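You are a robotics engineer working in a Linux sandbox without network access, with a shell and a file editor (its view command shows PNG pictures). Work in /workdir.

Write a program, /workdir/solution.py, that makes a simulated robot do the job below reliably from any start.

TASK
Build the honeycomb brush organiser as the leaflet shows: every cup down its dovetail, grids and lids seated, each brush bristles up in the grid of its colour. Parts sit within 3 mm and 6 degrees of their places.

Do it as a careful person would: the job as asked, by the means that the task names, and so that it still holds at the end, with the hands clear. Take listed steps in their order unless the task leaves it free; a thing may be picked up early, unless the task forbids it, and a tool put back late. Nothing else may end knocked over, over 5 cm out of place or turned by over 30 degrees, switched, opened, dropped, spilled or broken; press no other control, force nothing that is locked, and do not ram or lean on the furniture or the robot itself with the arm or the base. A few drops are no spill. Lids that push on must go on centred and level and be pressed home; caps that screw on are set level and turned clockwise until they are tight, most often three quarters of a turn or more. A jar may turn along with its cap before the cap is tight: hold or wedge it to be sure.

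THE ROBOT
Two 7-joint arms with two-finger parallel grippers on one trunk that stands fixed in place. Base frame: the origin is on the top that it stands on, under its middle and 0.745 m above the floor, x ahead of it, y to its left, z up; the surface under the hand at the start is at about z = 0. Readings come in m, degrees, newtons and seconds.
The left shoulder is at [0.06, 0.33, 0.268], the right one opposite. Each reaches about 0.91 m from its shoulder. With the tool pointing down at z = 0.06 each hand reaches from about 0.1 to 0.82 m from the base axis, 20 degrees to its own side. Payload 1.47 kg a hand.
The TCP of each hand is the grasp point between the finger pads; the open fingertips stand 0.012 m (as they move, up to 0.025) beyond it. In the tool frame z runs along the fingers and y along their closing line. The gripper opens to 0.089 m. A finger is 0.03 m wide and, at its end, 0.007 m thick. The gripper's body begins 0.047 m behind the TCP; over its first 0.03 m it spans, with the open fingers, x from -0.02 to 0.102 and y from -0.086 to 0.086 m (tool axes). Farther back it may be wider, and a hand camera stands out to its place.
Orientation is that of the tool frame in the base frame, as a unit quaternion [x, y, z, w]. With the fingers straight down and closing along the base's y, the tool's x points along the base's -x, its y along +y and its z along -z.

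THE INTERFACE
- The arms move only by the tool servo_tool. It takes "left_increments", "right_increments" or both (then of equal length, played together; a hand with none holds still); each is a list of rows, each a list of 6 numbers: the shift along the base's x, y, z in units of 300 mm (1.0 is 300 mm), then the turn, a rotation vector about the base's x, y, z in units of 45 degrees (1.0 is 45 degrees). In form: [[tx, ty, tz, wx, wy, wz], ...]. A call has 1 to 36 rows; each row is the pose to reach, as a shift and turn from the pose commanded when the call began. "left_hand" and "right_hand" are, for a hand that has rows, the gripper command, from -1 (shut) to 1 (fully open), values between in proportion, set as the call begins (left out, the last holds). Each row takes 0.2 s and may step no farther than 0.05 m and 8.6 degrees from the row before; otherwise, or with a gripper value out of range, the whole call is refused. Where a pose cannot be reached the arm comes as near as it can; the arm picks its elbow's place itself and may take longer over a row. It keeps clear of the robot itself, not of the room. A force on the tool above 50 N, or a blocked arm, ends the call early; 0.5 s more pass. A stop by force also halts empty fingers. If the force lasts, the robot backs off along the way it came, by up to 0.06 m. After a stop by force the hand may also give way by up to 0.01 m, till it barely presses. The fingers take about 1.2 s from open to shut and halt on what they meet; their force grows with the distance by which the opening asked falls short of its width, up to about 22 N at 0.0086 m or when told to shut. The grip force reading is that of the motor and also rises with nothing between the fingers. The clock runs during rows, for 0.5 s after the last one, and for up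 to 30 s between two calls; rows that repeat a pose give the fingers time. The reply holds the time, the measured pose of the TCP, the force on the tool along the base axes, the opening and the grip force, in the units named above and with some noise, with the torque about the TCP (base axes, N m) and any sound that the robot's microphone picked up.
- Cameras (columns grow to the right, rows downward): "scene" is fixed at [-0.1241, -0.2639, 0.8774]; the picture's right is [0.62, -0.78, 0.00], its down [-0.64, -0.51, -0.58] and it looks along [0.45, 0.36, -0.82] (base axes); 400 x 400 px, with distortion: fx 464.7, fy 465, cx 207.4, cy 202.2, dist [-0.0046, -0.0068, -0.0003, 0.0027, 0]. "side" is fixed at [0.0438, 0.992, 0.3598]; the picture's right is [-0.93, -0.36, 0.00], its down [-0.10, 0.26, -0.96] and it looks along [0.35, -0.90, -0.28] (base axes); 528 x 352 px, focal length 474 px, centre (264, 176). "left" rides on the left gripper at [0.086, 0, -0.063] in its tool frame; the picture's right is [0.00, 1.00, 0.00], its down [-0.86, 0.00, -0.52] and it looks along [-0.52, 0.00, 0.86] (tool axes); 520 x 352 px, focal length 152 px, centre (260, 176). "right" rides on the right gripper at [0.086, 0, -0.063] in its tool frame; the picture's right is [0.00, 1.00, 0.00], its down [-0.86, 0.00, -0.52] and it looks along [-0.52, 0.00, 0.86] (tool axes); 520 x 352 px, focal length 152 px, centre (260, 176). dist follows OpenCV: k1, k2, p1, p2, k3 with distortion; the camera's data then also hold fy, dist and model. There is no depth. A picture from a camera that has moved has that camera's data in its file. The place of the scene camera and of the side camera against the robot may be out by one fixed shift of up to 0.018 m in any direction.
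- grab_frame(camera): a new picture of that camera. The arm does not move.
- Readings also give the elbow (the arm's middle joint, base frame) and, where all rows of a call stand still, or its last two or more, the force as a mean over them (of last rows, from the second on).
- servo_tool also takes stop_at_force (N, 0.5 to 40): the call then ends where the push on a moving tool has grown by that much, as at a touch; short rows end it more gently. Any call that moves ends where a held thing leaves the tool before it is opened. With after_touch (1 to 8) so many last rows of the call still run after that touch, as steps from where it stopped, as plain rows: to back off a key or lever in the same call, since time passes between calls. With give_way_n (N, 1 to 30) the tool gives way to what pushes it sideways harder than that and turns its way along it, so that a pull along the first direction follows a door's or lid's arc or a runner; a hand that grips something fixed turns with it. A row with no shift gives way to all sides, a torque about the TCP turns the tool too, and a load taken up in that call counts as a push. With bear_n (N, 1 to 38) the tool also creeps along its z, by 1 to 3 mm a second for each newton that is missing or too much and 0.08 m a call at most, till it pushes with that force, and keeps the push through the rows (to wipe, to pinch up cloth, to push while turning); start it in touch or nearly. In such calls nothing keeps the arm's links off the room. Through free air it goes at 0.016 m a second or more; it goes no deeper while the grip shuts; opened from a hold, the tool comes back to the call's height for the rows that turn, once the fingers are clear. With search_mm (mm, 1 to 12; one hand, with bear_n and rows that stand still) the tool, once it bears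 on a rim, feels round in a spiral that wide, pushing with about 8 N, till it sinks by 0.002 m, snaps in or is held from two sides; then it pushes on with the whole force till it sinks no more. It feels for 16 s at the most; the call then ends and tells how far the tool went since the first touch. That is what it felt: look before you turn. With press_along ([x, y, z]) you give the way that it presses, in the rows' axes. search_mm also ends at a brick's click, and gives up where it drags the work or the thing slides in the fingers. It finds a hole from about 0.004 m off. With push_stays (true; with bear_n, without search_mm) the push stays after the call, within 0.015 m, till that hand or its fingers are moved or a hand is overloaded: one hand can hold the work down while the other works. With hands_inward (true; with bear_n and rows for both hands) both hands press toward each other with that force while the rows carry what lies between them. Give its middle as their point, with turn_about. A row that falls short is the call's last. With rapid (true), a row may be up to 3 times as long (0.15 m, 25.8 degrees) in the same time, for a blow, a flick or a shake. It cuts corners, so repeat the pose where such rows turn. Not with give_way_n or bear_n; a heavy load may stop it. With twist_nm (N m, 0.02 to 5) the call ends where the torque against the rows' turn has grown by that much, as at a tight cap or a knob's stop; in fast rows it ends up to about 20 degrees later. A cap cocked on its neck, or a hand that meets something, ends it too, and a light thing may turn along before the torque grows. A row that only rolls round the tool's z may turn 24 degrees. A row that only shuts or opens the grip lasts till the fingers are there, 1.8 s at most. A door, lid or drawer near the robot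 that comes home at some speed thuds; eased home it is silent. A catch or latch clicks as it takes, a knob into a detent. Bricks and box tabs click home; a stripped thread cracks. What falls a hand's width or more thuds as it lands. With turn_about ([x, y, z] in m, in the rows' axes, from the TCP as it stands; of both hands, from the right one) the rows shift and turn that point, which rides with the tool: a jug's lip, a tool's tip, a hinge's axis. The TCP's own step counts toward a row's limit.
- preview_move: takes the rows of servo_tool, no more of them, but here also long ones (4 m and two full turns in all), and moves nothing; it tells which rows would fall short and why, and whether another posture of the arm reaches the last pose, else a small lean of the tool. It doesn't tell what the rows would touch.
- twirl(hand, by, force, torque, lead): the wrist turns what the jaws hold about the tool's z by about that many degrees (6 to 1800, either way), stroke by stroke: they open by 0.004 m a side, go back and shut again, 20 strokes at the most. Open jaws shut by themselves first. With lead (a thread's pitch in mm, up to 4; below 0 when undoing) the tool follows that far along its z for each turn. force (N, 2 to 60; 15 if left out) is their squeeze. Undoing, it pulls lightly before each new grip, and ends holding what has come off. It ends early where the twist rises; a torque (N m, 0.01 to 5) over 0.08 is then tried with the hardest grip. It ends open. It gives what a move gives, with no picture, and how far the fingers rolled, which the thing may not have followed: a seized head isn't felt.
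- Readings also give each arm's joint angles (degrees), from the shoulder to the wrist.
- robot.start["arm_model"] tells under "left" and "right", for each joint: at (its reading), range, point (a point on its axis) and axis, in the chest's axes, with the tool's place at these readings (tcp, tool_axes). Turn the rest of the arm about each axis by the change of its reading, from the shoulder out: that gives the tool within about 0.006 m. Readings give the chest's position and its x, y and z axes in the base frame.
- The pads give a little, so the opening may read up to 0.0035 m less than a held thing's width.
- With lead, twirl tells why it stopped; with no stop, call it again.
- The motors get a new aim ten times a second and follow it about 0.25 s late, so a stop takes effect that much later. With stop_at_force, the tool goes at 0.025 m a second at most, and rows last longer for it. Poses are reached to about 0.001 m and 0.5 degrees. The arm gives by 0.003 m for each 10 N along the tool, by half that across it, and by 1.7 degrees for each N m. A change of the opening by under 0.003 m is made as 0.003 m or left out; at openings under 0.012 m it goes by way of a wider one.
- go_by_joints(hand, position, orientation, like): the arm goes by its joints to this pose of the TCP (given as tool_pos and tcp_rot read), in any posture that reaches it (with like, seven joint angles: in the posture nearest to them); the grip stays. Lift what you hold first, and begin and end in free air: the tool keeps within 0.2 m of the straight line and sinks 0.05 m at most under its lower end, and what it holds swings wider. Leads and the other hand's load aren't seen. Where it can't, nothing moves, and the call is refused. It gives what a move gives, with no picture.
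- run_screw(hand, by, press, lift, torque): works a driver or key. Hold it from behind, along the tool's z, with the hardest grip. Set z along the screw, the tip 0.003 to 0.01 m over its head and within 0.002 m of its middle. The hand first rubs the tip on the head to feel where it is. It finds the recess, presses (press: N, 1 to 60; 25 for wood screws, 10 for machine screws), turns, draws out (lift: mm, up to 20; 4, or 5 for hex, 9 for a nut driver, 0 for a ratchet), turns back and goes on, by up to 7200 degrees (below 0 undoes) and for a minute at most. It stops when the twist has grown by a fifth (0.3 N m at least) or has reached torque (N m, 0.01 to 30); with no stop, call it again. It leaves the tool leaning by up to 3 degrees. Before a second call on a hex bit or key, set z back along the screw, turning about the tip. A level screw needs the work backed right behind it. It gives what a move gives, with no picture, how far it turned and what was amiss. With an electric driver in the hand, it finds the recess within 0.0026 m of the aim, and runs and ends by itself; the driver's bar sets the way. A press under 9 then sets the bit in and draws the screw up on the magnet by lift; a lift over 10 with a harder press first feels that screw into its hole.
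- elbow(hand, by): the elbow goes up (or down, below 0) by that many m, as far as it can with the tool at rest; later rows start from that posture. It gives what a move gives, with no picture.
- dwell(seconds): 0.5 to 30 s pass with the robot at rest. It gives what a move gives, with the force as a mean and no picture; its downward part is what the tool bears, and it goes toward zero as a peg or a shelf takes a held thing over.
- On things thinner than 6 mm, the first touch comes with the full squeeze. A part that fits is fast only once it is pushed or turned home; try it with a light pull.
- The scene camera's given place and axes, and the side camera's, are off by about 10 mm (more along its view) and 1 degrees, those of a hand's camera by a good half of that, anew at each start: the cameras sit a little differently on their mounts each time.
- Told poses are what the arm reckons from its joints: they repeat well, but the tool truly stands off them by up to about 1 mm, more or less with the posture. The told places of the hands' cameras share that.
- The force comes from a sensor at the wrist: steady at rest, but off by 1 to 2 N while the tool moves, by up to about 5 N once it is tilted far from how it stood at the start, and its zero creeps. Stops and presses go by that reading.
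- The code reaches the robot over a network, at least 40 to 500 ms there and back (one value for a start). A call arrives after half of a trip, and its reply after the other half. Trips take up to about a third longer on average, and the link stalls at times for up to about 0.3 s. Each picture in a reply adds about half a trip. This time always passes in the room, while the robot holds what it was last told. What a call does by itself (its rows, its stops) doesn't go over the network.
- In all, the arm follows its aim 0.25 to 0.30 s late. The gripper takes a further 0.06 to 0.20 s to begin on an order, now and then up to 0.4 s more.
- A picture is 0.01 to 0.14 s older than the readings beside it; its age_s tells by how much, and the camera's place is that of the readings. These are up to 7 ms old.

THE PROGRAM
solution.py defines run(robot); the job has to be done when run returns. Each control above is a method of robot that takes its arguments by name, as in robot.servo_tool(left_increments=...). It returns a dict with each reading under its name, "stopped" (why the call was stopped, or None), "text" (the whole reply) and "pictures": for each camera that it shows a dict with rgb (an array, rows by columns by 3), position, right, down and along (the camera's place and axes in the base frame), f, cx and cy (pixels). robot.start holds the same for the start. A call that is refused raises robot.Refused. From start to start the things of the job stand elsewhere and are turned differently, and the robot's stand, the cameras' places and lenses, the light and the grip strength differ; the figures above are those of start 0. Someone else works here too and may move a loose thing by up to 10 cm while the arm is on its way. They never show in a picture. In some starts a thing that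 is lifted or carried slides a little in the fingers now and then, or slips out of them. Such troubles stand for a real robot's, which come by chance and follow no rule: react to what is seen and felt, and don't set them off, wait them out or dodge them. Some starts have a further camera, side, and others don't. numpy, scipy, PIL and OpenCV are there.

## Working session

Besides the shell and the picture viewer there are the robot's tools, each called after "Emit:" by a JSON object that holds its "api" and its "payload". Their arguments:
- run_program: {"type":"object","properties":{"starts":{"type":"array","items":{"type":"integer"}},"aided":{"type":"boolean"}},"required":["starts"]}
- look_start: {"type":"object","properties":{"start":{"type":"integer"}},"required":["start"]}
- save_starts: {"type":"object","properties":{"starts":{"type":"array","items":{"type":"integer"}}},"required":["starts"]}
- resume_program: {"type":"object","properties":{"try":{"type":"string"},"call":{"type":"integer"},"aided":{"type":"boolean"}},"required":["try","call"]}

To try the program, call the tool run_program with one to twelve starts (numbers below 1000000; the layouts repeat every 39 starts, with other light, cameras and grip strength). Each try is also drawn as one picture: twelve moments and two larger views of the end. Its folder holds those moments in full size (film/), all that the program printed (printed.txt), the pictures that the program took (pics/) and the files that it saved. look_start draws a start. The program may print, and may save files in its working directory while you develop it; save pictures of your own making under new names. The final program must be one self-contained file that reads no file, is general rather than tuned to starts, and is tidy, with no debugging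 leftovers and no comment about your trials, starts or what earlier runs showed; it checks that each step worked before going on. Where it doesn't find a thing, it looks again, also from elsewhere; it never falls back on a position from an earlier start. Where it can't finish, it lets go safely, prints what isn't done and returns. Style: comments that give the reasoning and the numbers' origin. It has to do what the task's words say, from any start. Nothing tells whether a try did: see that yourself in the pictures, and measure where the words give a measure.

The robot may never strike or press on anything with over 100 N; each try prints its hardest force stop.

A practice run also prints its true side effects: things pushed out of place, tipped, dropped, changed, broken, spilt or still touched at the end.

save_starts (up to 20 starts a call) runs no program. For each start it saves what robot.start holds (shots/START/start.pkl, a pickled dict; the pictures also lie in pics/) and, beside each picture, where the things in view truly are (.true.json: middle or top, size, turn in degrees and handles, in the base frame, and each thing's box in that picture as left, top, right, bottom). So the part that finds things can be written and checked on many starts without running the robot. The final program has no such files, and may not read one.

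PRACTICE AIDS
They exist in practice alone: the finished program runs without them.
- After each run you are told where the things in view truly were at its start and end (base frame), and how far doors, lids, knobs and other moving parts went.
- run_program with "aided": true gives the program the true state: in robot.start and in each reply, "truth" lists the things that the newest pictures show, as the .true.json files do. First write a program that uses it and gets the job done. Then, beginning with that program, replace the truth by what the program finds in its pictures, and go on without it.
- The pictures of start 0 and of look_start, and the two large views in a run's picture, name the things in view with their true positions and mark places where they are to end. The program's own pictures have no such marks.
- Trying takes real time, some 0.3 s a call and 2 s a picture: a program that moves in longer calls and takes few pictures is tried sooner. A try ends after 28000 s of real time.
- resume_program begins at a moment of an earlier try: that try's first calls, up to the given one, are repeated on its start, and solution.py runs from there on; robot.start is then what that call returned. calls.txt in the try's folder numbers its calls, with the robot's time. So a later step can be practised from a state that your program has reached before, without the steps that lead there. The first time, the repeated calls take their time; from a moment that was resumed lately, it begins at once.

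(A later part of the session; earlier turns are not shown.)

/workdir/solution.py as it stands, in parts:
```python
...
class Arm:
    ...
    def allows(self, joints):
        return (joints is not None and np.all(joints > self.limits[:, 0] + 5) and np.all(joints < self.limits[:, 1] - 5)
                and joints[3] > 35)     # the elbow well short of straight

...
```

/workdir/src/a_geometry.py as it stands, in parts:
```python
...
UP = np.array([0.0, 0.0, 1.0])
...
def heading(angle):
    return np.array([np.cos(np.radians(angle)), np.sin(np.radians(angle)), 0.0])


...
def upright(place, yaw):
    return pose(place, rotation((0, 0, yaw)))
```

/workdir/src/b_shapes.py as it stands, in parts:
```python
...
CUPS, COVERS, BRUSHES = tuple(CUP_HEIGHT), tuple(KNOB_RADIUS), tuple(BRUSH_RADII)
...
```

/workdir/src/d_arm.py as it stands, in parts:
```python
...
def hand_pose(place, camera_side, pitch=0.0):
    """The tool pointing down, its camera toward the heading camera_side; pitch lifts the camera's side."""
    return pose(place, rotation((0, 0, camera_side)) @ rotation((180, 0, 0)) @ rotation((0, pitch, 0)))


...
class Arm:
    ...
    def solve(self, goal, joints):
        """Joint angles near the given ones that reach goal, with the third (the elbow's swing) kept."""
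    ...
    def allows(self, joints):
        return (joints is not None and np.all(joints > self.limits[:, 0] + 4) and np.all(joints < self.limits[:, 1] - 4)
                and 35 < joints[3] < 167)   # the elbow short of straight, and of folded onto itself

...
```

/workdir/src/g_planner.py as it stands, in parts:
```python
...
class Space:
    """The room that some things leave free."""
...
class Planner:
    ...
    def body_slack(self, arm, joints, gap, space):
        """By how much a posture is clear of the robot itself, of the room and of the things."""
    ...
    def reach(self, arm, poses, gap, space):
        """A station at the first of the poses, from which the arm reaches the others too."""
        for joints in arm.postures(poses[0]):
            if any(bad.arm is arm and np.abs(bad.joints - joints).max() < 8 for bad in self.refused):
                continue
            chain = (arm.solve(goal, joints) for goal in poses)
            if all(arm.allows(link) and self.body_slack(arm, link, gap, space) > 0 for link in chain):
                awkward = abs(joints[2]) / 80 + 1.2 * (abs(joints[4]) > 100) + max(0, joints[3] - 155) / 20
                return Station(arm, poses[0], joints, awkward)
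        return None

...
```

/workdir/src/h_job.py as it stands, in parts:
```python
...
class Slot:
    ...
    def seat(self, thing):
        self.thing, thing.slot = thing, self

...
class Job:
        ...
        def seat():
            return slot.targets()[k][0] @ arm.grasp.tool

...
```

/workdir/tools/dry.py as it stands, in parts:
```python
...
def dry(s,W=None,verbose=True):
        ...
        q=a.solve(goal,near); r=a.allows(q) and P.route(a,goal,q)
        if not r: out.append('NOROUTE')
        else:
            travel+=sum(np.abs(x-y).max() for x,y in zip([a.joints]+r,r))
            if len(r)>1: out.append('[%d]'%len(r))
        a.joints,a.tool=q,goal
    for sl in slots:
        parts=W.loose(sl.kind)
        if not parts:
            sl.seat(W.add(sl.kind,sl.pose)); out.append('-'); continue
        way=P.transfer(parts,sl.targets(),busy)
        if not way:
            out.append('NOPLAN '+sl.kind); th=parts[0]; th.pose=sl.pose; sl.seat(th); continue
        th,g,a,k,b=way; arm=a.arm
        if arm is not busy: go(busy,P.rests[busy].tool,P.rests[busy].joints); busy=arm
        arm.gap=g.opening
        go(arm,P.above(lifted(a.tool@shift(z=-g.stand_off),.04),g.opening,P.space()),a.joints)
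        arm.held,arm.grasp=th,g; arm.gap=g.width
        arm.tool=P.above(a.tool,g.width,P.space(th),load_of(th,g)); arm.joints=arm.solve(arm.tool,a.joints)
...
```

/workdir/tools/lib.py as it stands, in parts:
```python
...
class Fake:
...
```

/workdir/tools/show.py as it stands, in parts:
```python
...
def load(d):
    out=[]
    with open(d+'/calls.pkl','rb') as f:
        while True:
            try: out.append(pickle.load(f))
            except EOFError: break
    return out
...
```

```bash
cd /workdir && cat > /tmp/t4.py <<'E'
from dry import *
st=pickle.load(open('shots/0/start.pkl','rb')); J=Job(Fake(st)); P=J.planner; a=J.arms[0]; sp=Space([])
for z in (.06,.1,.25):
  for r in (.16,.18,.2,.22,.24,.26,.28):
    row=[]
    for side in (0,60,120,160):
        T=hand_pose(a.shoulder*[1,1,0]+heading(-35)*r+UP*z,-35+side)
        q=a.solve(T,[35,-20,0,130,0,70,side])
        row.append('--' if q is None else 'J2 %d J4 %d J6 %d s%.3f'%(q[1],q[3],q[5],P.body_slack(a,q,.057,sp)))
    print(z,r,' | '.join(row))
E
./py /tmp/t4.py; grep -n "normal\|^0 0\|^35 0" runs/011_start2/printed.txt | head -20; cat tools/x_reach.py
```

```text
0.06 0.16 J2 -63 J4 189 J6 53 s0.025 | J2 -63 J4 189 J6 53 s0.025 | J2 -63 J4 189 J6 53 s0.025 | J2 -63 J4 189 J6 53 s-0.016
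0.06 0.18 J2 -50 J4 185 J6 44 s0.025 | J2 -50 J4 185 J6 44 s0.025 | J2 -50 J4 185 J6 44 s0.025 | J2 -50 J4 185 J6 44 s0.003
0.06 0.2 J2 -40 J4 181 J6 38 s0.025 | J2 -40 J4 181 J6 38 s0.025 | J2 -40 J4 181 J6 38 s0.025 | J2 -40 J4 181 J6 38 s0.022
0.06 0.22 J2 -33 J4 178 J6 35 s0.025 | J2 -33 J4 178 J6 35 s0.025 | J2 -33 J4 178 J6 35 s0.025 | J2 -33 J4 178 J6 35 s0.025
0.06 0.24 J2 -27 J4 174 J6 32 s0.025 | J2 -27 J4 174 J6 32 s0.025 | J2 -27 J4 174 J6 32 s0.025 | J2 -27 J4 174 J6 32 s0.025
0.06 0.26 J2 -21 J4 170 J6 31 s0.025 | J2 -21 J4 170 J6 31 s0.025 | J2 -21 J4 170 J6 31 s0.025 | J2 -21 J4 170 J6 31 s0.025
0.06 0.28 J2 -17 J4 166 J6 30 s0.025 | J2 -17 J4 166 J6 30 s0.025 | J2 -17 J4 166 J6 30 s0.025 | J2 -17 J4 166 J6 30 s0.025
0.1 0.16 J2 -71 J4 184 J6 66 s0.025 | J2 -71 J4 184 J6 66 s0.025 | J2 -71 J4 184 J6 66 s0.025 | J2 -71 J4 184 J6 66 s-0.016
0.1 0.18 J2 -60 J4 181 J6 58 s0.025 | J2 -60 J4 181 J6 58 s0.025 | J2 -60 J4 181 J6 58 s0.025 | J2 -60 J4 181 J6 58 s0.003
0.1 0.2 J2 -51 J4 178 J6 52 s0.025 | J2 -51 J4 178 J6 52 s0.025 | J2 -51 J4 178 J6 52 s0.025 | J2 -51 J4 178 J6 52 s0.022
0.1 0.22 J2 -43 J4 175 J6 48 s0.025 | J2 -43 J4 175 J6 48 s0.025 | J2 -43 J4 175 J6 48 s0.025 | J2 -43 J4 175 J6 48 s0.025
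0.1 0.24 J2 -36 J4 171 J6 44 s0.025 | J2 -36 J4 171 J6 44 s0.025 | J2 -36 J4 171 J6 44 s0.025 | J2 -36 J4 171 J6 44 s0.025
0.1 0.26 J2 -30 J4 168 J6 42 s0.025 | J2 -30 J4 168 J6 42 s0.025 | J2 -30 J4 168 J6 42 s0.025 | J2 -30 J4 168 J6 42 s0.025
0.1 0.28 J2 -25 J4 164 J6 40 s0.025 | J2 -25 J4 164 J6 40 s0.025 | J2 -25 J4 164 J6 40 s0.025 | J2 -25 J4 164 J6 40 s0.025
0.25 0.16 J2 -70 J4 159 J6 90 s0.025 | J2 -70 J4 159 J6 90 s0.025 | J2 -70 J4 159 J6 90 s0.025 | J2 -70 J4 159 J6 90 s-0.010
0.25 0.18 J2 -64 J4 158 J6 86 s0.025 | J2 -64 J4 158 J6 86 s0.025 | J2 -64 J4 158 J6 86 s0.025 | J2 -64 J4 158 J6 86 s0.008
0.25 0.2 J2 -59 J4 156 J6 82 s0.025 | J2 -59 J4 156 J6 82 s0.025 | J2 -59 J4 156 J6 82 s0.025 | J2 -59 J4 156 J6 82 s0.025
0.25 0.22 J2 -54 J4 154 J6 79 s0.025 | J2 -54 J4 154 J6 79 s0.025 | J2 -54 J4 154 J6 79 s0.025 | J2 -54 J4 154 J6 79 s0.025
0.25 0.24 J2 -49 J4 152 J6 76 s0.025 | J2 -49 J4 152 J6 76 s0.025 | J2 -49 J4 152 J6 76 s0.025 | J2 -49 J4 152 J6 76 s0.025
0.25 0.26 J2 -44 J4 149 J6 74 s0.025 | J2 -44 J4 149 J6 74 s0.025 | J2 -44 J4 149 J6 74 s0.025 | J2 -44 J4 149 J6 74 s0.025
0.25 0.28 J2 -39 J4 147 J6 72 s0.025 | J2 -39 J4 147 J6 72 s0.025 | J2 -39 J4 147 J6 72 s0.025 | J2 -39 J4 147 J6 72 s0.025
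1:0 0 0 [24, -42, 1, 149, 0, 73, 0] ['0.15  the shoulder)', "0.12 e robot's body", "0.12 e robot's body"]
2:0 0 50 [24, -42, 1, 149, 1, 73, 49] ['0.15  the shoulder)', '0.11  the shoulder)', "0.12 e robot's body"]
3:0 0 100 [25, -42, 0, 149, 0, 73, 100] ['0.15  the shoulder)', "0.14 e robot's body", "0.13 e robot's body"]
4:0 0 150 [22, -42, 2, 149, 2, 73, 149] ["0.19 e robot's body", "0.15 e robot's body", "0.15 e robot's body"]
5:0 0 -150 [25, -42, 0, 149, 0, 73, -150] ['0.15  the shoulder)', "0.14 e robot's body", "0.14 e robot's body"]
6:0 0 -100 [25, -42, 0, 149, 0, 73, -100] ['0.15  the shoulder)', "0.15 e robot's body", "0.14 e robot's body"]
7:0 0 -50 [25, -42, 0, 149, 0, 73, -50] ['0.15  the shoulder)', '0.11  the shoulder)', "0.12 e robot's body"]
8:35 0 0 [-20, -52, 33, 147, 26, 81, -27] ['0.15  the shoulder)', "0.12 e robot's body", "0.13 e robot's body"]
9:35 0 50 [-22, -53, 35, 147, 27, 82, 22] ['0.15  the shoulder)', '0.11  the shoulder)', "0.13 e robot's body"]
10:35 0 100 [-21, -53, 34, 147, 27, 81, 72] ['0.15  the shoulder)', "0.14 e robot's body", "0.13 e robot's body"]
11:35 0 150 [-22, -53, 35, 147, 27, 82, 121] ['0.18  the shoulder)', '0.14  the shoulder)', "0.14 e robot's body"]
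12:35 0 -100 [-25, -55, 36, 147, 29, 83, -131] ['0.15  the shoulder)', "0.14 e robot's body", "0.13 e robot's body"]
13:35 0 -50 [-23, -54, 35, 147, 28, 82, -79] ['0.15  the shoulder)', '0.11  the shoulder)', "0.11 e robot's body"]
import re
def run(robot):
    L,R=Arm(robot,'left'),Arm(robot,'right')
    p=(.25,-.5,.30); T=hand_pose(p,bearing(R.shoulder-np.array(p))-35); R.swing(T,next(R.postures(T)))
    S=L.shoulder*[1,1,0]; out=-25
    L.set_gap(.062)
    for swing,over in ((0,0),(35,0),(-35,0),(70,0),(-70,0),(0,1),(35,1),(-35,1)):
        for rel in (0,50,100,150,-150,-100,-50):
            T=hand_pose(S+heading(out)*.27+UP*.25,out+rel)
            q=L.solve(T,[-out,-20,swing,140,180*over,70-140*over,rel+180*over])
            if q is None: print(swing,over,rel,'noik'); continue
            q=wrap(q); 
            if np.abs(q[4])>174: q[4]=np.sign(q[4])*174
            if np.abs(q[6])>174: continue
            try: L.swing(T,q)
            except Setback as e: print(swing,over,rel,'refused',q.round()); continue
            res=[]
            for z in (.07,.12,.2):
                rs=np.arange(.27,.105,-.01)
                t=robot.preview_move(left_increments=L.rows([hand_pose(S+heading(out)*r+UP*z,out+rel) for r in rs]))['text']
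                m=re.search(r'\(row (\d+): ([^;]*)',t)
                res.append('%.2f %s'%(rs[int(m.group(1))-1],m.group(2)[-14:]) if m else 'all' if 'every' in t else t[:200])
            print(swing,over,rel,L.joints.round().astype(int).tolist(),res)
```

```bash
cd /workdir && python - <<'E'
p='src/d_arm.py'; s=open(p).read()
s=s.replace('''                and 35 < joints[3] < 167)   # the elbow short of straight, and of folded onto itself''','''                and joints[3] > 35)     # the elbow well short of straight''')
open(p,'w').write(s)
p='src/g_planner.py'; s=open(p).read()
s=s.replace("max(0, joints[3] - 155) / 20","max(0, joints[3] - 165) / 15")
open(p,'w').write(s)
p='tools/dry.py'; s=open(p).read()
s=s.replace('''        if not parts:
            sl.seat(W.add(sl.kind,sl.pose)); out.append('-'); continue
''','''        if not parts:
            parts=[W.add(sl.kind,upright((.35,.75,0) if sl.kind in CUPS else (.22,-.08,.008) if sl.kind in COVERS else (.3,-.3,.008),17*s))]
''')
open(p,'w').write(s)
E
(./py tools/dry.py $(seq 0 2 38) > /tmp/d0.txt &  ./py tools/dry.py $(seq 1 2 37) > /tmp/d1.txt; wait); cat /tmp/d0.txt /tmp/d1.txt | sort -n | sed -E 's/:[0-9.]+\/[0-9.]+\/[0-9.]+//g; s/\[2\] //g'
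```

```text
0 cpu 8 travel 71s taL taLF meL meL loL loL^ liL liL liL liL blL puL blL puL blL puL blL puL
1 cpu 7 travel 60s taL taL meL meL loL loL^ liL liL liL liL blL puL blL puL blL puL blL puL
2 cpu 8 travel 69s taL taL meL meL loLf loL^ liLf liL liL liL blL puL blL puL blL puL blL puL
3 cpu 6 travel 62s taL taL meL meL loL loL^ liL liL liL liL blL puL blL puL blL puL blL puL
4 cpu 14 travel 69s taL taLF meLf meL NOROUTE loL NOROUTE loL^ liL liL liL liL blL puL blL puL blL puL blL puL
5 cpu 7 travel 54s taL taL meL meL loL loL^ liL liL liL liL blL puL blL puL blL puL blL puL
6 cpu 8 travel 49s taL taL meL meL loL loL^ liL liL liL liL blL puL blL puL blL puL blL puL
7 cpu 10 travel 90s taL taL meL meL loLf [3] loLf^ liLf liLf liL liL blL puL blL puL blL puL blL puLf
8 cpu 7 travel 65s taL taL meL meL loL loL^ liL liL liL liL blL puL blL puL blL puL blL puL
9 cpu 13 travel 102s taL taLF meLf meL loLf [3] loLf^ liLf liL liL liLf blL puL blL puL blL puL blLf puLf
10 cpu 10 travel 71s taL taLF meL meL loL loL^ liL liL liL liL blL puL blL puL blL puL blL puRf
11 cpu 8 travel 58s taL taLF meL meL loL loL^ liL liL liL liL blL puL blL puL blL puL blL puL
12 cpu 10 travel 85s taL taL meL meL loLf loLf^ liLf liLf liL liL blL puL blL puL blL puL blLf puLf
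13 cpu 7 travel 65s taL taL meL meL loL loL^ liL liL liL liL blL puL blL puL blL puL blL puL
14 cpu 12 travel 81s taL NOROUTE taR [4] meLf [4] meLF loL loL^ liL liL liL liL blL puL blL puL blL puL blLf NOPLAN purple brush
15 cpu 9 travel 76s taL taL meL meL loL loL^ liL liL liL liL blL puL blL puL blL puL blL puLf
16 cpu 10 travel 81s taL taL meLf meL loLf loL^ liLf liL liL liLf blL puL blL puL blL puL blL puL
17 cpu 9 travel 66s taL taL meL meL loL loL^ liL liL liL liL blL puL blL puL blL puL blL puL
18 cpu 7 travel 62s taL taL meL meL loL loL^ liL liL liL liL blL puL blL puL blL puL blL puL
19 cpu 10 travel 68s taL taLF meL meL loL loL^ liL liL liL liL blL puL blL puL blL puL blL puL
20 cpu 9 travel 69s taL taL meL meL loLf loL^ liL liL liL liL blL puL blL puL blL puL blL puLf
21 cpu 10 travel 70s taL taL meL meL loLf loL^ liLf liL liL liL blL puL blL puL blL puL blL puL
22 cpu 6 travel 55s taL taL meL meL loL loL^ liL liL liL liL blL puL blL puL blL puL blL puL
23 cpu 9 travel 70s taL taL meLf meL loLf loL^ liLf liL liL liL blL puL blL puL blL puL blL puL
24 cpu 9 travel 82s taL taL meL meL loLf [3] loLf^ liLf liLf liL liL blL puL blL puL blL puL blLf puLf
25 cpu 8 travel 54s taL taL meL meL loL loL^ liL liL liL liL blL puL blL puL blL puL blL puL
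26 cpu 10 travel 68s taL taL meL meL loLF loL^ liL liR liR liR blR puR blR puR blR puR blR puR
27 cpu 7 travel 55s taL taL meL meL loL loL^ liL liL liL liL blL puL blL puL blL puL blL puL
28 cpu 9 travel 64s taL taL meL meL loLf loL^ liLf liL liL liL blL puL blL puL blL puL blL puL
29 cpu 7 travel 63s taL taL meL meL loL loL^ liL liL liL liL blL puL blL puL blL puL blL puL
30 cpu 10 travel 68s taL taL meL meL loLf loL^ liL liL liL liL blL puL blL puL blL puL blL puL
31 cpu 7 travel 57s taL taL meL meL loL loL^ liL liL liL liL blL puL blL puL blL puL blL puL
32 cpu 6 travel 56s taL taL meL meL loL loL^ liL liL liL liL blL puL blL puL blL puL blL puL
33 cpu 9 travel 71s taL taL meL meL loLf loL^ liLf liL liL liL blL puL blL puL blL puL blL puL
34 cpu 8 travel 61s taL taL meL meL loL loL^ liL liL liL liL blL puL blL puL blL puL blL puL
35 cpu 10 travel 87s taL taL meL meL loLf loLf^ liLf liLf liL liL blL puL blL puL blL puL blLf puLf
36 cpu 11 travel 96s taL taL meLf meL loLf loLf^ liLf liLf liL liL blL puL blL puL blL puL blLf puLf
37 cpu 11 travel 66s taL taL meL meL loL loL^ liL liL liL liL blL puL blL puL blL puL blLf NOPLAN purple brush
38 cpu 8 travel 63s taL taL meL meL loL loL^ liL liL liL liL blL puL blL puL blL puL blL puL
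```

```bash
cd /workdir && df -h . | tail -1 && cat > build.sh <<'E'
#!/bin/bash
# build.sh [final]
cd /workdir
if [ "$1" = final ]; then cat src/*.py | grep -v '#DEV$' > solution.py; else cat src/*.py tools/rec.py > solution.py; fi
python -m py_compile solution.py && wc -l solution.py
E
chmod +x build.sh && ./build.sh
```

```text
/dev/vda        252G  1.8G   80G   3% /
1970 solution.py
```

Emit:
{"api": "run_program", "payload": {"starts": [1,3], "aided": true}}

```text
start 1: the program ran to its end; ended at 1352 s after 858 calls; force stops 0; side effects: hc grid1 is still touched; picture: runs/012_start1/film.png
truly, at the start (base frame, m): honeycomb stand middle [0.353, 0.209, 0.036], turned 3.0 degrees; tall hexagon cup middle [0.24, 0.337, 0.051], turned 90.0 degrees; black brush grid middle [0.393, 0.062, 0.018], turned -31.0 degrees; black eye brush middle [0.365, -0.066, 0.088], turned -90.0 degrees; black eye brush middle [0.408, -0.111, 0.088], turned -90.0 degrees; black eye brush middle [0.365, -0.156, 0.088], turned -90.0 degrees; tall hexagon cup middle [0.392, 0.367, 0.054], turned 95.0 degrees; purple brush grid middle [0.317, -0.025, 0.022], turned -90.0 degrees; purple cheek brush middle [0.408, -0.066, 0.088], turned -90.0 degrees; purple cheek brush middle [0.365, -0.111, 0.088], turned -90.0 degrees; purple cheek brush middle [0.408, -0.156, 0.088], turned -90.0 degrees; medium hexagon cup middle [0.223, 0.48, 0.043], turned 125.0 degrees; hexagon lid middle [0.25, 0.005, 0.022], turned -90.0 degrees; medium hexagon cup middle [0.411, 0.47, 0.043], turned -50.0 degrees; hexagon lid middle [0.25, -0.075, 0.022], turned -90.0 degrees; low hexagon cup middle [0.287, 0.587, 0.032], turned -9.0 degrees
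truly, at the end (base frame, m): honeycomb stand middle [0.353, 0.209, 0.036], turned 2.0 degrees; tall hexagon cup middle [0.403, 0.211, 0.058], turned 2.0 degrees; black brush grid middle [0.319, 0.719, 0.014], turned -165.0 degrees; black eye brush middle [0.365, -0.066, 0.088], turned -90.0 degrees; black eye brush middle [0.408, -0.111, 0.088], turned -90.0 degrees; black eye brush middle [0.365, -0.156, 0.088], turned -90.0 degrees; tall hexagon cup middle [0.38, 0.167, 0.058], turned -58.0 degrees; purple brush grid middle [0.205, 0.776, 0.274], turned 72.0 degrees; purple cheek brush middle [0.408, -0.066, 0.088], turned -90.0 degrees; purple cheek brush middle [0.365, -0.111, 0.088], turned -90.0 degrees; purple cheek brush middle [0.408, -0.156, 0.088], turned -90.0 degrees; medium hexagon cup middle [0.377, 0.252, 0.047], turned 62.0 degrees; hexagon lid middle [0.211, 0.079, 0.014], turned 15.0 degrees; medium hexagon cup middle [0.33, 0.166, 0.047], turned -119.0 degrees; hexagon lid middle [0.21, 0.64, 0.014], turned 105.0 degrees; low hexagon cup middle [0.304, 0.208, 0.036], turned -179.0 degrees
ne
Setback: the stand is not where it was.
1271 travel left (0.380 0.164 0.169 y131 t180) [27, -16, 0, 144, 0, 53, 30] 1
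1274 held purple grid 0.72 46 d(1.2 0.5 -0.6|0.0 -0.5 0.3)
1274 stand 0.29 231 d(-0.5 0.9 0.0|-0.0 0.0 -0.4)
1274 travel left (0.354 0.209 0.180 y-82 t175) [25, -25, 0, 149, -5, 59, 125] 1
1277 travel left (0.354 0.209 0.180 y-152 t175) [25, -30, 0, 154, -5, 53, 55] 1
1280 travel left (0.354 0.210 0.180 y88 t175) [19, -28, 0, 152, 6, 55, -76] 1
1284 stand None None
Setback: the stand is not where it was.
1286 travel left (0.379 0.164 0.169 y-109 t180) [28, -17, 0, 145, 0, 52, 31] 1
1290 held purple grid 0.73 46 d(0.3 0.0 -0.4|0.0 0.1 -0.4)
1290 stand 0.31 238 d(0.0 -0.5 -0.0|-0.0 0.0 0.2)
1290 travel left (0.354 0.209 0.180 y-82 t175) [25, -25, 0, 149, -5, 59, 125] 1
1293 travel left (0.354 0.209 0.180 y-152 t175) [25, -30, 0, 154, -5, 53, 55] 1
1295 travel left (0.354 0.210 0.180 y88 t175) [19, -28, 0, 152, 6, 55, -76] 1
1299 stand None None
Setback: the stand is not where it was.
1302 put down purple grid (0.440 0.770 0.000 y180 t0)
1302 travel left (0.438 0.769 0.168 y27 t180) [-49, 24, 0, 95, 0, 61, 11] 2
1307 held purple grid 0.62 45 d(-0.6 0.1 -0.3|0.1 1.5 -1.6)
1318 sight purple grid 0.83 66 like 0.20 d(-1.2 -0.5 -0.1|2.5 1.1 -1.0)
1318 PICK purple grid (0.439 0.769 0.002 y179 t3) left grasp (0.000 -0.000 0.039 y-120 t0) cost 0.0 0.0 0.1 to (0.380 0.163 0.095 y120 t0)
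1318 travel left (0.440 0.767 0.156 y-19 t177) [-48, 24, 0, 98, -3, 57, 12] 1
1321 sight purple grid 0.82 66 like 0.20 d(-0.0 0.4 0.4|0.3 -0.5 -0.3)
1323 sight purple grid 0.75 73 like 1.00 d(0.0 -0.2 -1.3|-2.2 -0.6 0.6)
1327 down d(0.1 0.0 0.1|0.3 -0.2 -0.3) [-0.6 -0.2  0.1]
1328 grip 0.0121 [-0.4 -0.2  0.4]
1332 travel left (0.380 0.163 0.169 y88 t180) [28, -17, 0, 144, 0, 52, 30] 2
1336 held purple grid 0.71 46 d(1.2 0.9 -0.2|-0.1 -0.2 0.9)
1336 stand 0.26 233 d(-0.8 0.6 0.0|-0.0 -0.0 -0.1)
1336 travel left (0.354 0.209 0.180 y-82 t175) [25, -25, 0, 149, -5, 59, 125] 1
1340 travel left (0.354 0.209 0.180 y-152 t175) [25, -30, 0, 154, -5, 53, 55] 1
1343 travel left (0.354 0.210 0.180 y88 t175) [19, -28, 0, 152, 6, 55, -76] 1
1347 stand None None
Setback: the stand is not where it was.
1349 travel left (0.205 0.777 0.300 y-146 t180) [-72, -2, 0, 107, 0, 75, 0] 1
Not done: ['low', 'lid', 'lid', 'lid', 'lid', 'black grid', 'purple grid', 'black brush', 'purple brush', 'black brush', 'purple brush', 'black brush', 'purple brush']
calls 858 sim 1352.3 real 1656 cpu 297

start 3: the program ran to its end; ended at 71 s after 47 calls; force stops 0; side effects: none; picture: runs/012_start3/film.png
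truly, at the start (base frame, m): honeycomb stand middle [0.373, 0.222, 0.036], turned 9.0 degrees; tall hexagon cup middle [0.317, 0.399, 0.054], turned 98.0 degrees; black brush grid middle [0.381, 0.059, 0.022], turned -90.0 degrees; black eye brush middle [0.361, -0.007, 0.088], turned -90.0 degrees; black eye brush middle [0.404, -0.052, 0.088], turned -90.0 degrees; black eye brush middle [0.361, -0.097, 0.088], turned -90.0 degrees; tall hexagon cup middle [0.391, 0.433, 0.054], turned -173.0 degrees; purple brush grid middle [0.313, 0.034, 0.022], turned -90.0 degrees; purple cheek brush middle [0.404, -0.007, 0.088], turned -90.0 degrees; purple cheek brush middle [0.361, -0.052, 0.088], turned -90.0 degrees; purple cheek brush middle [0.404, -0.097, 0.088], turned -90.0 degrees; medium hexagon cup middle [0.293, 0.485, 0.043], turned -16.0 degrees; hexagon lid middle [0.205, 0.087, 0.02], turned 164.0 degrees; medium hexagon cup middle [0.2, 0.491, 0.039], turned 4.0 degrees; hexagon lid middle [0.218, -0.03, 0.022], turned -91.0 degrees; low hexagon cup middle [0.29, 0.599, 0.032], turned 56.0 degrees
truly, at the end (base frame, m): honeycomb stand middle [0.373, 0.222, 0.036], turned 9.0 degrees; tall hexagon cup middle [0.317, 0.399, 0.054], turned 98.0 degrees; black brush grid middle [0.381, 0.059, 0.022], turned -90.0 degrees; black eye brush middle [0.361, -0.007, 0.088], turned -90.0 degrees; black eye brush middle [0.404, -0.052, 0.088], turned -90.0 degrees; black eye brush middle [0.361, -0.097, 0.088], turned -90.0 degrees; tall hexagon cup middle [0.391, 0.433, 0.054], turned -173.0 degrees; purple brush grid middle [0.313, 0.034, 0.022], turned -90.0 degrees; purple cheek brush middle [0.404, -0.007, 0.088], turned -90.0 degrees; purple cheek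 brush middle [0.361, -0.052, 0.088], turned -90.0 degrees; purple cheek brush middle [0.404, -0.097, 0.088], turned -90.0 degrees; medium hexagon cup middle [0.293, 0.485, 0.043], turned -16.0 degrees; hexagon lid middle [0.205, 0.087, 0.02], turned 164.0 degrees; medium hexagon cup middle [0.2, 0.491, 0.039], turned 4.0 degrees; hexagon lid middle [0.218, -0.03, 0.022], turned -91.0 degrees; low hexagon cup middle [0.29, 0.599, 0.032], turned 56.0 degrees
o its goal.
71 PICK low (0.431 0.603 0.006 y-13 t14) left grasp (-0.000 0.000 0.048 y30 t0) cost 0.0 0.0 0.8 to (0.341 0.263 0.012 y-51 t0)
71 travel right (0.205 -0.777 0.300 y-2 t180) None None
Setback: the right arm has no clear way to its goal.
71 PICK low (0.431 0.603 0.006 y-13 t14) left grasp (-0.000 0.000 0.048 y30 t0) cost 0.0 0.0 0.8 to (0.341 0.263 0.012 y-51 t0)
71 travel right (0.205 -0.777 0.300 y-2 t180) None None
Setback: the right arm has no clear way to its goal.
71 PICK low (0.431 0.603 0.006 y-13 t14) left grasp (-0.000 0.000 0.048 y30 t0) cost 0.0 0.0 0.8 to (0.341 0.263 0.012 y-51 t0)
71 travel right (0.205 -0.777 0.300 y-2 t180) None None
Setback: the right arm has no clear way to its goal.
71 PICK low (0.431 0.603 0.006 y-13 t14) left grasp (-0.000 0.000 0.048 y30 t0) cost 0.0 0.0 0.8 to (0.341 0.263 0.012 y-51 t0)
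71 travel right (0.205 -0.777 0.300 y-2 t180) None None
Setback: the right arm has no clear way to its goal.
71 PICK low (0.431 0.603 0.006 y-13 t14) left grasp (-0.000 0.000 0.048 y30 t0) cost 0.0 0.0 0.8 to (0.341 0.263 0.012 y-51 t0)
71 travel right (0.205 -0.777 0.300 y-2 t180) None None
Setback: the right arm has no clear way to its goal.
71 PICK low (0.431 0.603 0.006 y-13 t14) left grasp (-0.000 0.000 0.048 y30 t0) cost 0.0 0.0 0.8 to (0.341 0.263 0.012 y-51 t0)
71 travel right (0.205 -0.777 0.300 y-2 t180) None None
Setback: the right arm has no clear way to its goal.
71 PICK low (0.431 0.603 0.006 y-13 t14) left grasp (-0.000 0.000 0.048 y30 t0) cost 0.0 0.0 0.8 to (0.341 0.263 0.012 y-51 t0)
71 travel right (0.205 -0.777 0.300 y-2 t180) None None
Setback: the right arm has no clear way to its goal.
71 PICK low (0.431 0.603 0.006 y-13 t14) left grasp (-0.000 0.000 0.048 y30 t0) cost 0.0 0.0 0.8 to (0.341 0.263 0.012 y-51 t0)
71 travel right (0.205 -0.777 0.300 y-2 t180) None None
Setback: the right arm has no clear way to its goal.
71 PICK low (0.431 0.603 0.006 y-13 t14) left grasp (-0.000 0.000 0.048 y30 t0) cost 0.0 0.0 0.8 to (0.341 0.263 0.012 y-51 t0)
71 travel right (0.205 -0.777 0.300 y-2 t180) None None
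Setback: the right arm has no clear way to its goal.
71 travel right (0.205 -0.777 0.300 y-2 t180) None None
Setback: the right arm has no clear way to its goal.
Not done: ['tall', 'tall', 'medium', 'medium', 'low', 'low', 'lid', 'lid', 'lid', 'lid', 'black grid', 'purple grid', 'black brush', 'purple brush', 'black brush', 'purple brush', 'black brush', 'purple brush']
calls 47 sim 71.0 real 343 cpu 280
```

```bash
cd /workdir && grep -v "travel" runs/012_start1/printed.txt | head -120 | cut -c1-900; echo; head -32 runs/012_start3/printed.txt | cut -c1-200
```

```text
42 calibrated left 8 0.84 (0.353 0.209 0.000 y3 t0) d(1.0 -6.4 2.0|-0.2 -0.1 0.2)
72 calibrated right 5 0.72 (0.353 0.209 0.000 y-118 t0) d(3.7 -1.5 5.9|0.5 -0.4 0.1)
72 world stand(0.353 0.209 0.000 y-117 t0); leaflet(0.488 0.128 0.000 y6 t30); black brush(0.364 -0.067 0.008 y6 t1); black brush(0.364 -0.156 0.007 y-1 t1); purple brush(0.365 -0.112 0.009 y20 t0); purple brush(0.407 -0.066 0.009 y-4 t0); tall(0.239 0.352 0.007 y-90 t16)[17, -12, -13, -8, -4, 1]; tall(0.391 0.369 0.007 y-86 t0)[19, -5, 1, 2, -5, -12]; low(0.289 0.587 0.008 y171 t0)[11, -7, -7, -5, -3, -1]; low(0.360 0.598 0.007 y7 t15)[13, -1, 0, -6, -12, -8]; medium(0.221 0.482 0.008 y-55 t0)[27, -13, -4, 0, 0, -7]; medium(0.413 0.467 0.007 y130 t1)[8, -2, -6, -3, -2, -1]; purple grid(0.317 -0.025 0.007 y30 t1); black grid(0.392 0.058 0.004 y88 t11); lid(0.312 -0.135 0.007 y29 t1); lid(0.250 0.005 0.007 y30 t1); lid(0.250 -0.155 0.007 y30 t1); lid(0.250 -0.075 0.007 y30 t1); purple brush(0.407 -0.158 0.003 y1 t1); rack(0.385 -0.112 0.000 y90 t0) missing ['black brush']
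154 world stand(0.353 0.209 0.000 y-117 t0); leaflet(0.488 0.128 0.000 y6 t30); black brush(0.364 -0.067 0.008 y6 t1); black brush(0.364 -0.156 0.007 y-1 t1); purple brush(0.365 -0.112 0.009 y20 t0); purple brush(0.407 -0.066 0.009 y-4 t0); tall(0.239 0.352 0.007 y-90 t16)[17, -12, -13, -8, -4, 1]; tall(0.391 0.369 0.007 y-86 t0)[19, -5, 1, 2, -5, -12]; low(0.289 0.587 0.008 y171 t0)[11, -7, -7, -5, -3, -1]; low(0.360 0.598 0.007 y7 t15)[13, -1, 0, -6, -12, -8]; medium(0.221 0.482 0.008 y-55 t0)[27, -13, -4, 0, 0, -7]; medium(0.413 0.467 0.007 y130 t1)[8, -2, -6, -3, -2, -1]; purple grid(0.317 -0.025 0.007 y30 t1); black grid(0.392 0.058 0.004 y88 t11); lid(0.312 -0.135 0.007 y29 t1); lid(0.250 0.005 0.007 y30 t1); lid(0.250 -0.155 0.007 y30 t1); lid(0.250 -0.075 0.007 y30 t1); purple brush(0.407 -0.158 0.003 y1 t1); rack(0.386 -0.112 0.000 y90 t0); black brush(0.409 -0.111 0.008 y1 t0) 
154 PICK tall (0.391 0.369 0.007 y-86 t0) left grasp (0.000 0.000 0.092 y-30 t0) cost 0.0 0.0 0.0 to (0.381 0.165 0.012 y123 t0)
159 sight tall 0.74 77 like 1.00 d(-0.5 0.3 0.7|0.4 0.1 0.0)
159 rail [23, -5, 1, 2, -6, -14]
161 sight tall 0.72 84 like 1.00 d(-0.2 0.2 0.1|0.2 -0.1 -0.4)
161 rail [28, -6, 1, 2, -7, -15]
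164 down d(-0.1 -0.2 -0.1|-0.0 0.2 0.4) [-0.2  0.2 -0.2]
166 grip 0.0511 [-0.1  0.  -0.2]
174 held tall 0.75 96 d(-1.2 1.1 1.2|0.4 0.5 0.3)
174 stand 0.81 95 d(-0.1 -0.3 0.0|-0.0 -0.0 -0.0)
176 held tall 0.74 96 d(-0.0 0.0 0.0|0.1 0.0 0.1)
176 stand 0.80 97 d(0.0 0.5 0.0|-0.0 0.0 0.0)
181 probe d(0.6 0.3 -1.0|-0.2 -0.3 -0.2) [ 0.8  0.3 -0.9]
185 stand 0.78 98 d(0.1 -0.1 0.0|-0.0 0.0 0.0)
185 seated? tall 0.78 76 d(0.2 0.2 0.6|-0.9 -0.2 1.0)
185 PICK tall (0.239 0.352 0.007 y-90 t16) left grasp (-0.000 0.000 0.103 y30 t0) cost 0.3 1.0 0.7 to (0.405 0.212 0.012 y-177 t0)
191 sight tall 0.78 77 like 1.00 d(-0.0 0.3 0.6|0.5 0.1 -0.1)
191 rail [22, -14, -14, -8, -4, 1]
193 sight tall 0.76 84 like 1.00 d(0.2 -0.2 -0.2|-0.2 -0.1 0.4)
193 rail [27, -14, -15, -8, -4, -1]
195 down d(0.9 -0.2 0.2|0.1 0.1 -0.2) [ 0.1 -0.6  0. ]
197 grip 0.0511 [-0.3 -0.7  0.2]
203 held tall 0.69 95 d(-0.1 1.1 -0.6|-0.3 0.2 0.1)
203 stand 0.82 172 d(-0.2 -0.1 0.0|-0.0 -0.0 -0.2)
205 held tall 0.70 95 d(-0.1 0.2 0.0|0.1 -0.1 0.0)
205 stand 0.78 178 d(0.1 -0.1 0.0|-0.0 -0.0 -0.0)
211 probe d(-0.4 1.0 0.5|0.3 -0.1 -0.2) [-1.2  1.4  0.1]
215 stand 0.75 190 d(-0.1 0.0 0.0|0.0 -0.0 0.1)
215 seated? tall 0.68 69 d(-0.2 0.1 -0.6|-1.3 2.1 1.2)
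215 PICK medium (0.413 0.467 0.007 y130 t1) left grasp (0.000 0.000 0.070 y-30 t0) cost 0.0 0.0 0.8 to (0.328 0.162 0.012 y62 t0)
222 sight medium 0.77 77 like 1.00 d(-0.4 0.8 1.2|0.2 0.4 -0.3)
222 rail [12, -3, -6, -3, -2, -2]
224 sight medium 0.74 80 like 1.00 d(-0.0 0.4 0.2|-0.1 0.1 -0.8)
224 rail [18, -4, -6, -3, -3, -4]
227 down d(0.0 -0.0 -0.3|0.2 0.2 -0.4) [-0.2  0.1 -0.1]
229 grip 0.0517 [-0.3  0.1  0.1]
234 held medium 0.74 93 d(-0.2 1.0 -0.3|-0.0 -0.1 -0.4)
234 stand 0.77 229 d(0.5 0.2 0.0|-0.0 0.0 0.1)
235 held medium 0.74 93 d(-0.0 0.2 0.0|0.1 0.0 -0.4)
235 stand 0.75 234 d(-0.2 -0.4 0.0|-0.0 0.0 0.0)
242 probe d(0.9 0.2 0.7|0.2 0.2 -0.3) [0.7 0.8 3.5]
247 stand 0.71 227 d(0.4 0.3 0.0|-0.0 0.0 0.1)
247 seated? medium 0.84 53 d(-0.4 0.7 0.7|-0.5 0.3 -1.7)
247 PICK medium (0.221 0.482 0.008 y-55 t0) left grasp (-0.000 0.000 0.070 y30 t0) cost 0.0 0.8 0.8 to (0.377 0.256 0.012 y-117 t0)
252 sight medium 0.81 76 like 0.85 d(0.4 -0.4 1.2|0.3 0.3 -0.3)
252 rail [32, -14, -6, 0, 0, -7]
254 sight medium 0.77 80 like 1.00 d(0.2 0.3 0.3|0.0 0.1 0.2)
254 rail [39, -16, -8, 0, 0, -8]
256 down d(-0.2 0.1 -0.2|0.2 0.1 -0.0) [-0.2  0.   0.3]
259 grip 0.0511 [-0.3 -0.1  0.4]
263 held medium 0.76 93 d(-0.1 1.2 0.3|-0.1 0.0 0.1)
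263 stand 0.80 296 d(-0.3 -0.5 0.0|0.0 -0.0 -0.1)
265 held medium 0.78 93 d(-0.1 0.1 0.1|0.1 -0.0 -0.0)
265 stand 0.79 297 d(-0.1 0.0 0.0|0.0 -0.0 -0.0)
268 probe d(0.5 -0.4 87.7|0.1 0.0 0.1) [-0.4  0.2 -0.2]
Setback: the medium does not go down into its place.
271 held medium 0.77 93 d(-0.1 0.1 0.1|0.0 0.1 -0.1)
271 stand 0.81 299 d(0.1 -0.0 0.0|0.0 -0.0 -0.0)
273 held medium 0.79 93 d(0.1 -0.0 -0.1|-0.0 -0.0 0.0)
273 stand 0.79 295 d(-0.1 -0.1 0.0|0.0 -0.0 0.0)
276 probe d(1.5 -0.4 88.3|-0.1 0.0 0.2) [-0.6  0.2  0.9]
288 search d(1.8 3.3 8.0|1.0 -0.2 0.8) [-0.4  0.  -0.2]
294 stand 0.68 292 d(0.3 -0.1 0.0|0.0 -0.0 -0.3)
294 seated? medium 0.77 53 d(2.3 3.3 0.9|0.1 1.3 1.0)
Setback: the medium is not seated.
294 PICK medium (0.379 0.259 0.013 y-117 t1) left grasp (-0.000 0.000 0.070 y30 t0) cost 0.0 0.4 0.8 to (0.378 0.255 0.012 y-118 t0)
296 sight medium 0.75 50 like 1.00 d(1.6 -0.2 -0.3|-0.3 -1.3 -0.2)
296 rail [40, -17, -8, 0, 0, -9]
298 sight medium 0.64 47 like 1.00 d(1.9 -1.5 -0.2|-1.2 -1.6 -0.2)
298 rail [39, -19, -8, 0, 0, -9]
301 down d(-0.8 0.0 -0.2|0.1 0.1 -0.1) [-0.4  0.   0.2]
303 grip 0.0517 [-0.3 -0.1  0.4]
306 held medium 0.79 92 d(-0.5 1.2 -0.3|-1.1 -2.0 0.1)
306 stand 0.78 299 d(0.1 0.2 0.0|0.0 -0.0 -0.0)
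308 held medium 0.78 92 d(-0.3 0.2 0.2|-0.0 -0.1 -0.2)
308 stand 0.76 295 d(-0.0 -0.3 0.0|0.0 -0.0 -0.0)
314 probe d(-1.1 0.1 11.6|-0.1 0.1 -0.3) [-0.9  0.2 -0.4]
315 push d(-0.9 0.2 0.9|-0.1 0.3 -0.3) [-2.1  0.4  4.2]
321 stand 0.71 296 d(-0.1 0.2 0.0|0.0 -0.0 -0.1)
321 seated? medium 0.76 53 d(-0.6 -0.8 0.5|0.2 0.4 0.2)
321 PICK low (0.289 0.587 0.008 y171 t0) left grasp (0.000 0.000 0.048 y-30 t0) cost 0.0 0.0 1.2 to (0.300 0.207 0.012 y2 t0)
327 sight low 0.71 74 like 1.00 d(0.5 0.0 0.7|-0.3 -0.5 -0.1)
327 rail [15, -9, -9, -6, -5, -3]
329 sight low 0.71 79 like 1.00 d(-0.5 0.1 0.3|-0.5 -0.1 0.2)
329 rail [22, -12, -9, -6, -8, -4]
332 down d(0.4 0.5 0.3|-0.0 0.3 -0.1) [-0.1  0.   0.2]
334 grip 0.0511 [ 0.1 -0.1  0.1]
339 held low 0.71 89 d(-0.4 1.1 -0.1|-0.4 -0.3 -0.1)
339 stand 0.71 349 d(0.2 -0.0 0.0|0.0 0.0 0.1)
341 held low 0.74 90 d(-0.1 0.1 0.1|-0.1 -0.0 -0.2)
341 stand 0.63 336 d(0.2 0.3 0.0|0.0 -0.0 -0.1)
347 probe d(-0.1 -0.4 0.7|0.0 0.0 -0.1) [-0.3 -0.1  0.7]
352 stand 0.67 344 d(0.1 -0.3 0.0|0.0 0.0 0.1)
352 seated? low 0.69 47 d(-0.2 0.4 -0.0|0.2 0.9 -0.3)
352 PICK low (0.360 0.598 0.007 y7 t15) left grasp (-0.000 0.000 0.048 y30 t0) cost 0.0 0.0 1.1 to (0.325 0.253 0.012 y-58 t0)
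357 sight low 0.71 73 like 1.00 d(0.0 -0.1 1.0|-0.4 0.5 -0.6)
357 rail [18, -1, -3, -7, -14, -10]
360 sight low 0.72 79 like 1.00 d(0.4 -0.1 0.2|-0.3 0.1 -0.2)
360 rail [26, -2, -6, -7, -14, -14]
362 down d(-0.2 -0.2 0.1|0.1 -0.4 -0.4) [-0.1  0.5 -0.4]
364 grip 0.0511 [-0.2  0.4 -0.3]
367 put down low (0.447 0.640 0.000 y0 t0)
368 held low 0.73 91 d(0.7 1.0 0.1|0.2 0.3 0.1)
377 sight low 0.73 72 like 0.85 d(-1.9 -0.3 -0.2|-0.5 0.9 0.0)
377 rail [33, -3, -9, -7, -15, -16]
377 PICK low (0.446 0.641 0.001 y0 t1) left grasp (-0.000 0.000 0.048 y30 t0) cost 0.0 0.0 1.1 to (0.325 0.253 0.012 y-58 t0)
380 sight low 0.76 73 like 1.00 d(-0.1 -0.2 -0.1|-0.1 0.1 -0.5)
380 rail [39, -5, -11, -9, -15, -18]
382 sight low 0.78 79 like 1.00 d(0.2 0.4 -0.1|0.1 0.1 0.4)
382 rail [48, -7, -15, -9, -15, -21]
385 down d(-0.4 -1.0 -0.3|-0.4 -0.1 -0.4) [-0.3  0.1 -0.1]
387 grip 0.0511 [-0.3 -0.2  0.3]
390 put down low (0.447 0.640 0.000 y0 t0)
391 held low 0.74 87 d(0.6 1.2 -0.2|0.3 0.3 0.2)
400 sight low 0.75 73 like 0.85 d(-1.4 -0.0 -0.2|-0.2 0.9 0.0)
400 rail [54, -8, -17, -9, -17, -23]
400 PICK low (0.446 0.640 0.001 y-0 t1) left grasp (-0.000 0.000 0.048 y30 t0) cost 0.0 0.0 1.1 to (0.325 0.253 0.012 y-58 t0)

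0 travel right (0.205 -0.777 0.300 y-2 t180) [-72, -2, 0, 107, 0, 75, 0] 2
6 travel left (0.456 0.149 0.217 y47 t165) [18, -1, 0, 120, 15, 69, -122] 1
8 travel left (0.300 0.224 0.217 y42 t165) [13, -35, 0, 149, 13, 75, -129] 1
10 travel left (0.434 0.322 0.217 y69 t165) [-6, -12, 0, 131, 14, 69, -124] 1
12 travel left (0.258 0.406 0.217 y83 t165) [-34, -46, 0, 155, 11, 81, -133] 1
15 travel left (0.405 0.487 0.217 y94 t165) [-32, -11, 0, 131, 14, 68, -124] 1
17 travel left (0.265 0.565 0.217 y77 t165) [-53, -19, 0, 136, 6, 76, -159] 1
19 travel left (0.381 0.640 0.217 y116 t165) [-51, 1, 0, 117, 15, 69, -121] 1
21 travel left (0.199 0.703 0.217 y140 t165) [-77, -8, 0, 127, 14, 68, -123] 1
23 travel left (0.392 0.180 0.213 y-77 t170) [29, -14, 0, 133, -8, 68, 135] 1
31 travel left (0.348 0.219 0.210 y-157 t155) [11, -13, 0, 133, 14, 82, 29] 1
34 travel left (0.360 0.262 0.212 y-17 t180) [13, -32, 0, 149, 0, 63, -44] 1
37 travel left (0.390 0.242 0.210 y43 t155) [28, -31, 0, 153, -30, 54, -92] 1
39 calibrated left 8 0.74 (0.374 0.222 0.000 y9 t0) d(1.2 -10.0 3.6|0.5 0.3 0.1)
39 travel left (0.205 0.777 0.300 y-146 t180) [-72, -2, 0, 107, 0, 75, 0] 1
43 travel right (0.427 -0.295 0.217 y75 t165) [13, -13, 0, 132, -14, 69, 124] 1
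47 travel right (0.244 -0.213 0.217 y95 t165) [45, -45, 0, 155, -12, 80, 133] 1
49 travel right (0.398 -0.134 0.217 y100 t165) [37, -9, 0, 129, -14, 68, 123] 1
52 travel right (0.209 -0.067 0.217 y128 t165) [70, -26, 0, 143, -13, 71, 127] 1
54 travel right (0.377 0.018 0.217 y120 t165) [54, 5, 0, 112, -15, 69, 120] 1
57 travel right (0.197 0.080 0.217 y143 t165) [78, -2, 0, 120, -15, 68, 122] 1
59 travel right (0.347 0.269 0.213 y120 t170) [67, 54, 0, 38, -8, 94, 127] 1
62 travel right (0.340 0.228 0.210 y170 t155) [55, 42, 0, 60, 22, 89, 62] 1
65 travel right (0.381 0.187 0.212 y-174 t180) [58, 28, 0, 82, 0, 70, -42] 1
68 travel right (0.389 0.222 0.210 y0 t155) [66, 27, 0, 89, -27, 57, -101] 1
71 calibrated right 4 0.78 (0.374 0.222 0.000 y-111 t0) d(-1.1 0.1 20.7|-0.3 -0.1 0.2)
71 world stand(0.374 0.222 0.000 y-111 t0); leaflet(0.534 0.242 0.002 y-2 t30); black brush(0.363 -0.098 0.009 y0 t1); black brush(0.362 -0.008 0.008 y-0 t0); purple brush(0.362 -0.053 0.009 y-15 t0);
71 PICK tall (0.389 0.433 0.007 y7 t0) left grasp (0.000 0.000 0.092 y-30 t0) cost 0.0 0.0 0.0 to (0.408 0.181 0.012 y129 t0)
71 travel right (0.205 -0.777 0.300 y-2 t180) None None
Setback: the right arm has no clear way to its goal.
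71 PICK tall (0.389 0.433 0.007 y7 t0) left grasp (0.000 0.000 0.092 y-30 t0) cost 0.0 0.0 0.0 to (0.408 0.181 0.012 y129 t0)
71 travel right (0.205 -0.777 0.300 y-2 t180) None None
```

```bash
cd /workdir && grep -v "travel\|rail\|^[0-9]* down\|grip" runs/012_start1/printed.txt | awk '$1>540 || /Setback/' | sed -n 3,60p | cut -c1-160
```

```text
Setback: the low does not go down into its place.
Setback: the low does not go down into its place.
Setback: the low does not go down into its place.
541 sight lid 0.88 38 like 1.00 d(-0.1 0.1 0.5|0.2 -0.3 -0.1)
544 sight lid 0.71 50 like 0.69 d(1.2 -0.8 1.0|2.7 -0.3 -0.8)
554 held lid 0.81 37 d(-0.9 1.2 0.2|-0.4 0.7 0.0)
554 stand 0.71 399 d(-0.2 -0.2 0.0|0.0 0.0 0.0)
554 base 0.67 46 d(0.0 0.0 -0.0|-0.0 0.0 -0.3)
557 held lid 0.80 37 d(-0.1 0.1 0.2|-0.1 -0.2 -0.2)
557 stand 0.65 362 d(0.2 -0.0 0.0|0.0 -0.0 -0.1)
557 base 0.67 25 d(0.1 -0.2 0.0|0.0 0.0 -0.3)
Setback: the left hand falls short of its goal.
567 held lid 0.81 38 d(-0.3 -0.0 0.2|-0.1 -0.4 -0.6)
567 stand 0.72 386 d(-0.2 0.4 0.0|-0.0 0.0 0.2)
567 base 0.68 72 d(-0.5 0.1 0.0|-0.0 -0.0 0.0)
Setback: the left hand falls short of its goal.
575 held lid 0.80 38 d(0.0 -0.0 -0.0|-0.1 -0.1 -0.3)
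575 stand 0.66 380 d(0.0 0.2 -0.0|0.0 0.0 0.3)
575 base 0.65 66 d(-0.5 0.1 0.0|-0.0 -0.0 0.0)
Setback: the left hand falls short of its goal.
582 put down lid (0.210 0.080 0.000 y180 t0)
584 held lid 0.86 38 d(-0.2 -0.0 0.2|0.1 0.0 -0.2)
594 sight lid 0.87 46 like 1.00 d(-1.4 0.0 -0.2|0.4 0.6 0.0)
594 PICK lid (0.250 -0.075 0.007 y30 t1) left grasp (0.000 -0.000 0.039 y-90 t0) cost 0.0 0.0 0.4 to (0.301 0.207 0.051 y62 t0)
599 sight lid 0.87 38 like 1.00 d(0.3 0.3 0.5|0.4 -0.2 0.2)
602 sight lid 0.75 50 like 0.23 d(0.7 -1.0 0.2|1.5 0.4 -0.0)
613 held lid 0.84 37 d(-0.8 1.1 0.2|-0.1 0.4 0.3)
613 stand 0.44 368 d(0.7 0.4 0.0|-0.0 -0.0 -0.4)
613 base 0.44 40 d(-0.7 -0.2 0.0|-0.0 -0.0 -0.1)
Setback: the lid or its place has shifted.
617 held lid 0.82 37 d(-0.2 0.1 0.2|0.1 -0.1 0.0)
617 stand 0.31 398 d(-0.1 0.2 0.0|0.0 0.0 0.3)
626 stand None None
Setback: the stand is not where it was.
633 held lid 0.83 37 d(-0.1 0.0 0.0|0.1 -0.1 -0.1)
633 stand 0.30 398 d(-0.1 0.6 0.0|0.0 0.0 0.5)
642 stand None None
Setback: the stand is not where it was.
645 put down lid (0.210 0.640 0.000 y-135 t0)
649 held lid 0.73 37 d(-0.2 0.1 0.1|0.2 0.1 -0.6)
658 sight lid 0.83 46 like 0.60 d(-1.0 -1.5 -0.7|-0.2 1.0 -0.3)
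658 PICK lid (0.209 0.638 -0.001 y-135 t1) left grasp (0.000 -0.000 0.039 y-150 t0) cost 0.0 0.0 0.7 to (0.303 0.208 0.051 y118 t0)
662 sight lid 0.84 47 like 0.60 d(-0.4 -0.2 -0.4|0.6 1.1 -0.3)
665 sight lid 0.65 50 like 1.00 d(0.6 0.7 0.5|-1.2 -0.6 -0.0)
675 held lid 0.76 38 d(-0.1 1.1 -0.4|-0.4 -0.0 0.5)
675 stand 0.28 389 d(-0.2 0.8 0.0|0.0 -0.0 0.2)
684 stand None None
Setback: the stand is not where it was.
689 held lid 0.81 39 d(-0.1 0.2 -0.1|-0.0 0.1 -0.6)
689 stand 0.28 379 d(-0.5 -0.1 0.0|-0.0 0.0 0.0)
698 stand None None
Setback: the stand is not where it was.
705 held lid 0.79 38 d(0.0 -0.0 -0.0|-0.0 -0.0 -0.2)
705 stand 0.27 384 d(-0.3 0.3 0.0|0.0 0.0 -0.4)
714 stand None None
Setback: the stand is not where it was.
720 held lid 0.81 38 d(0.0 0.0 -0.1|0.0 0.1 -0.0)
720 stand 0.27 382 d(-0.2 0.4 0.0|0.0 0.0 0.1)
```

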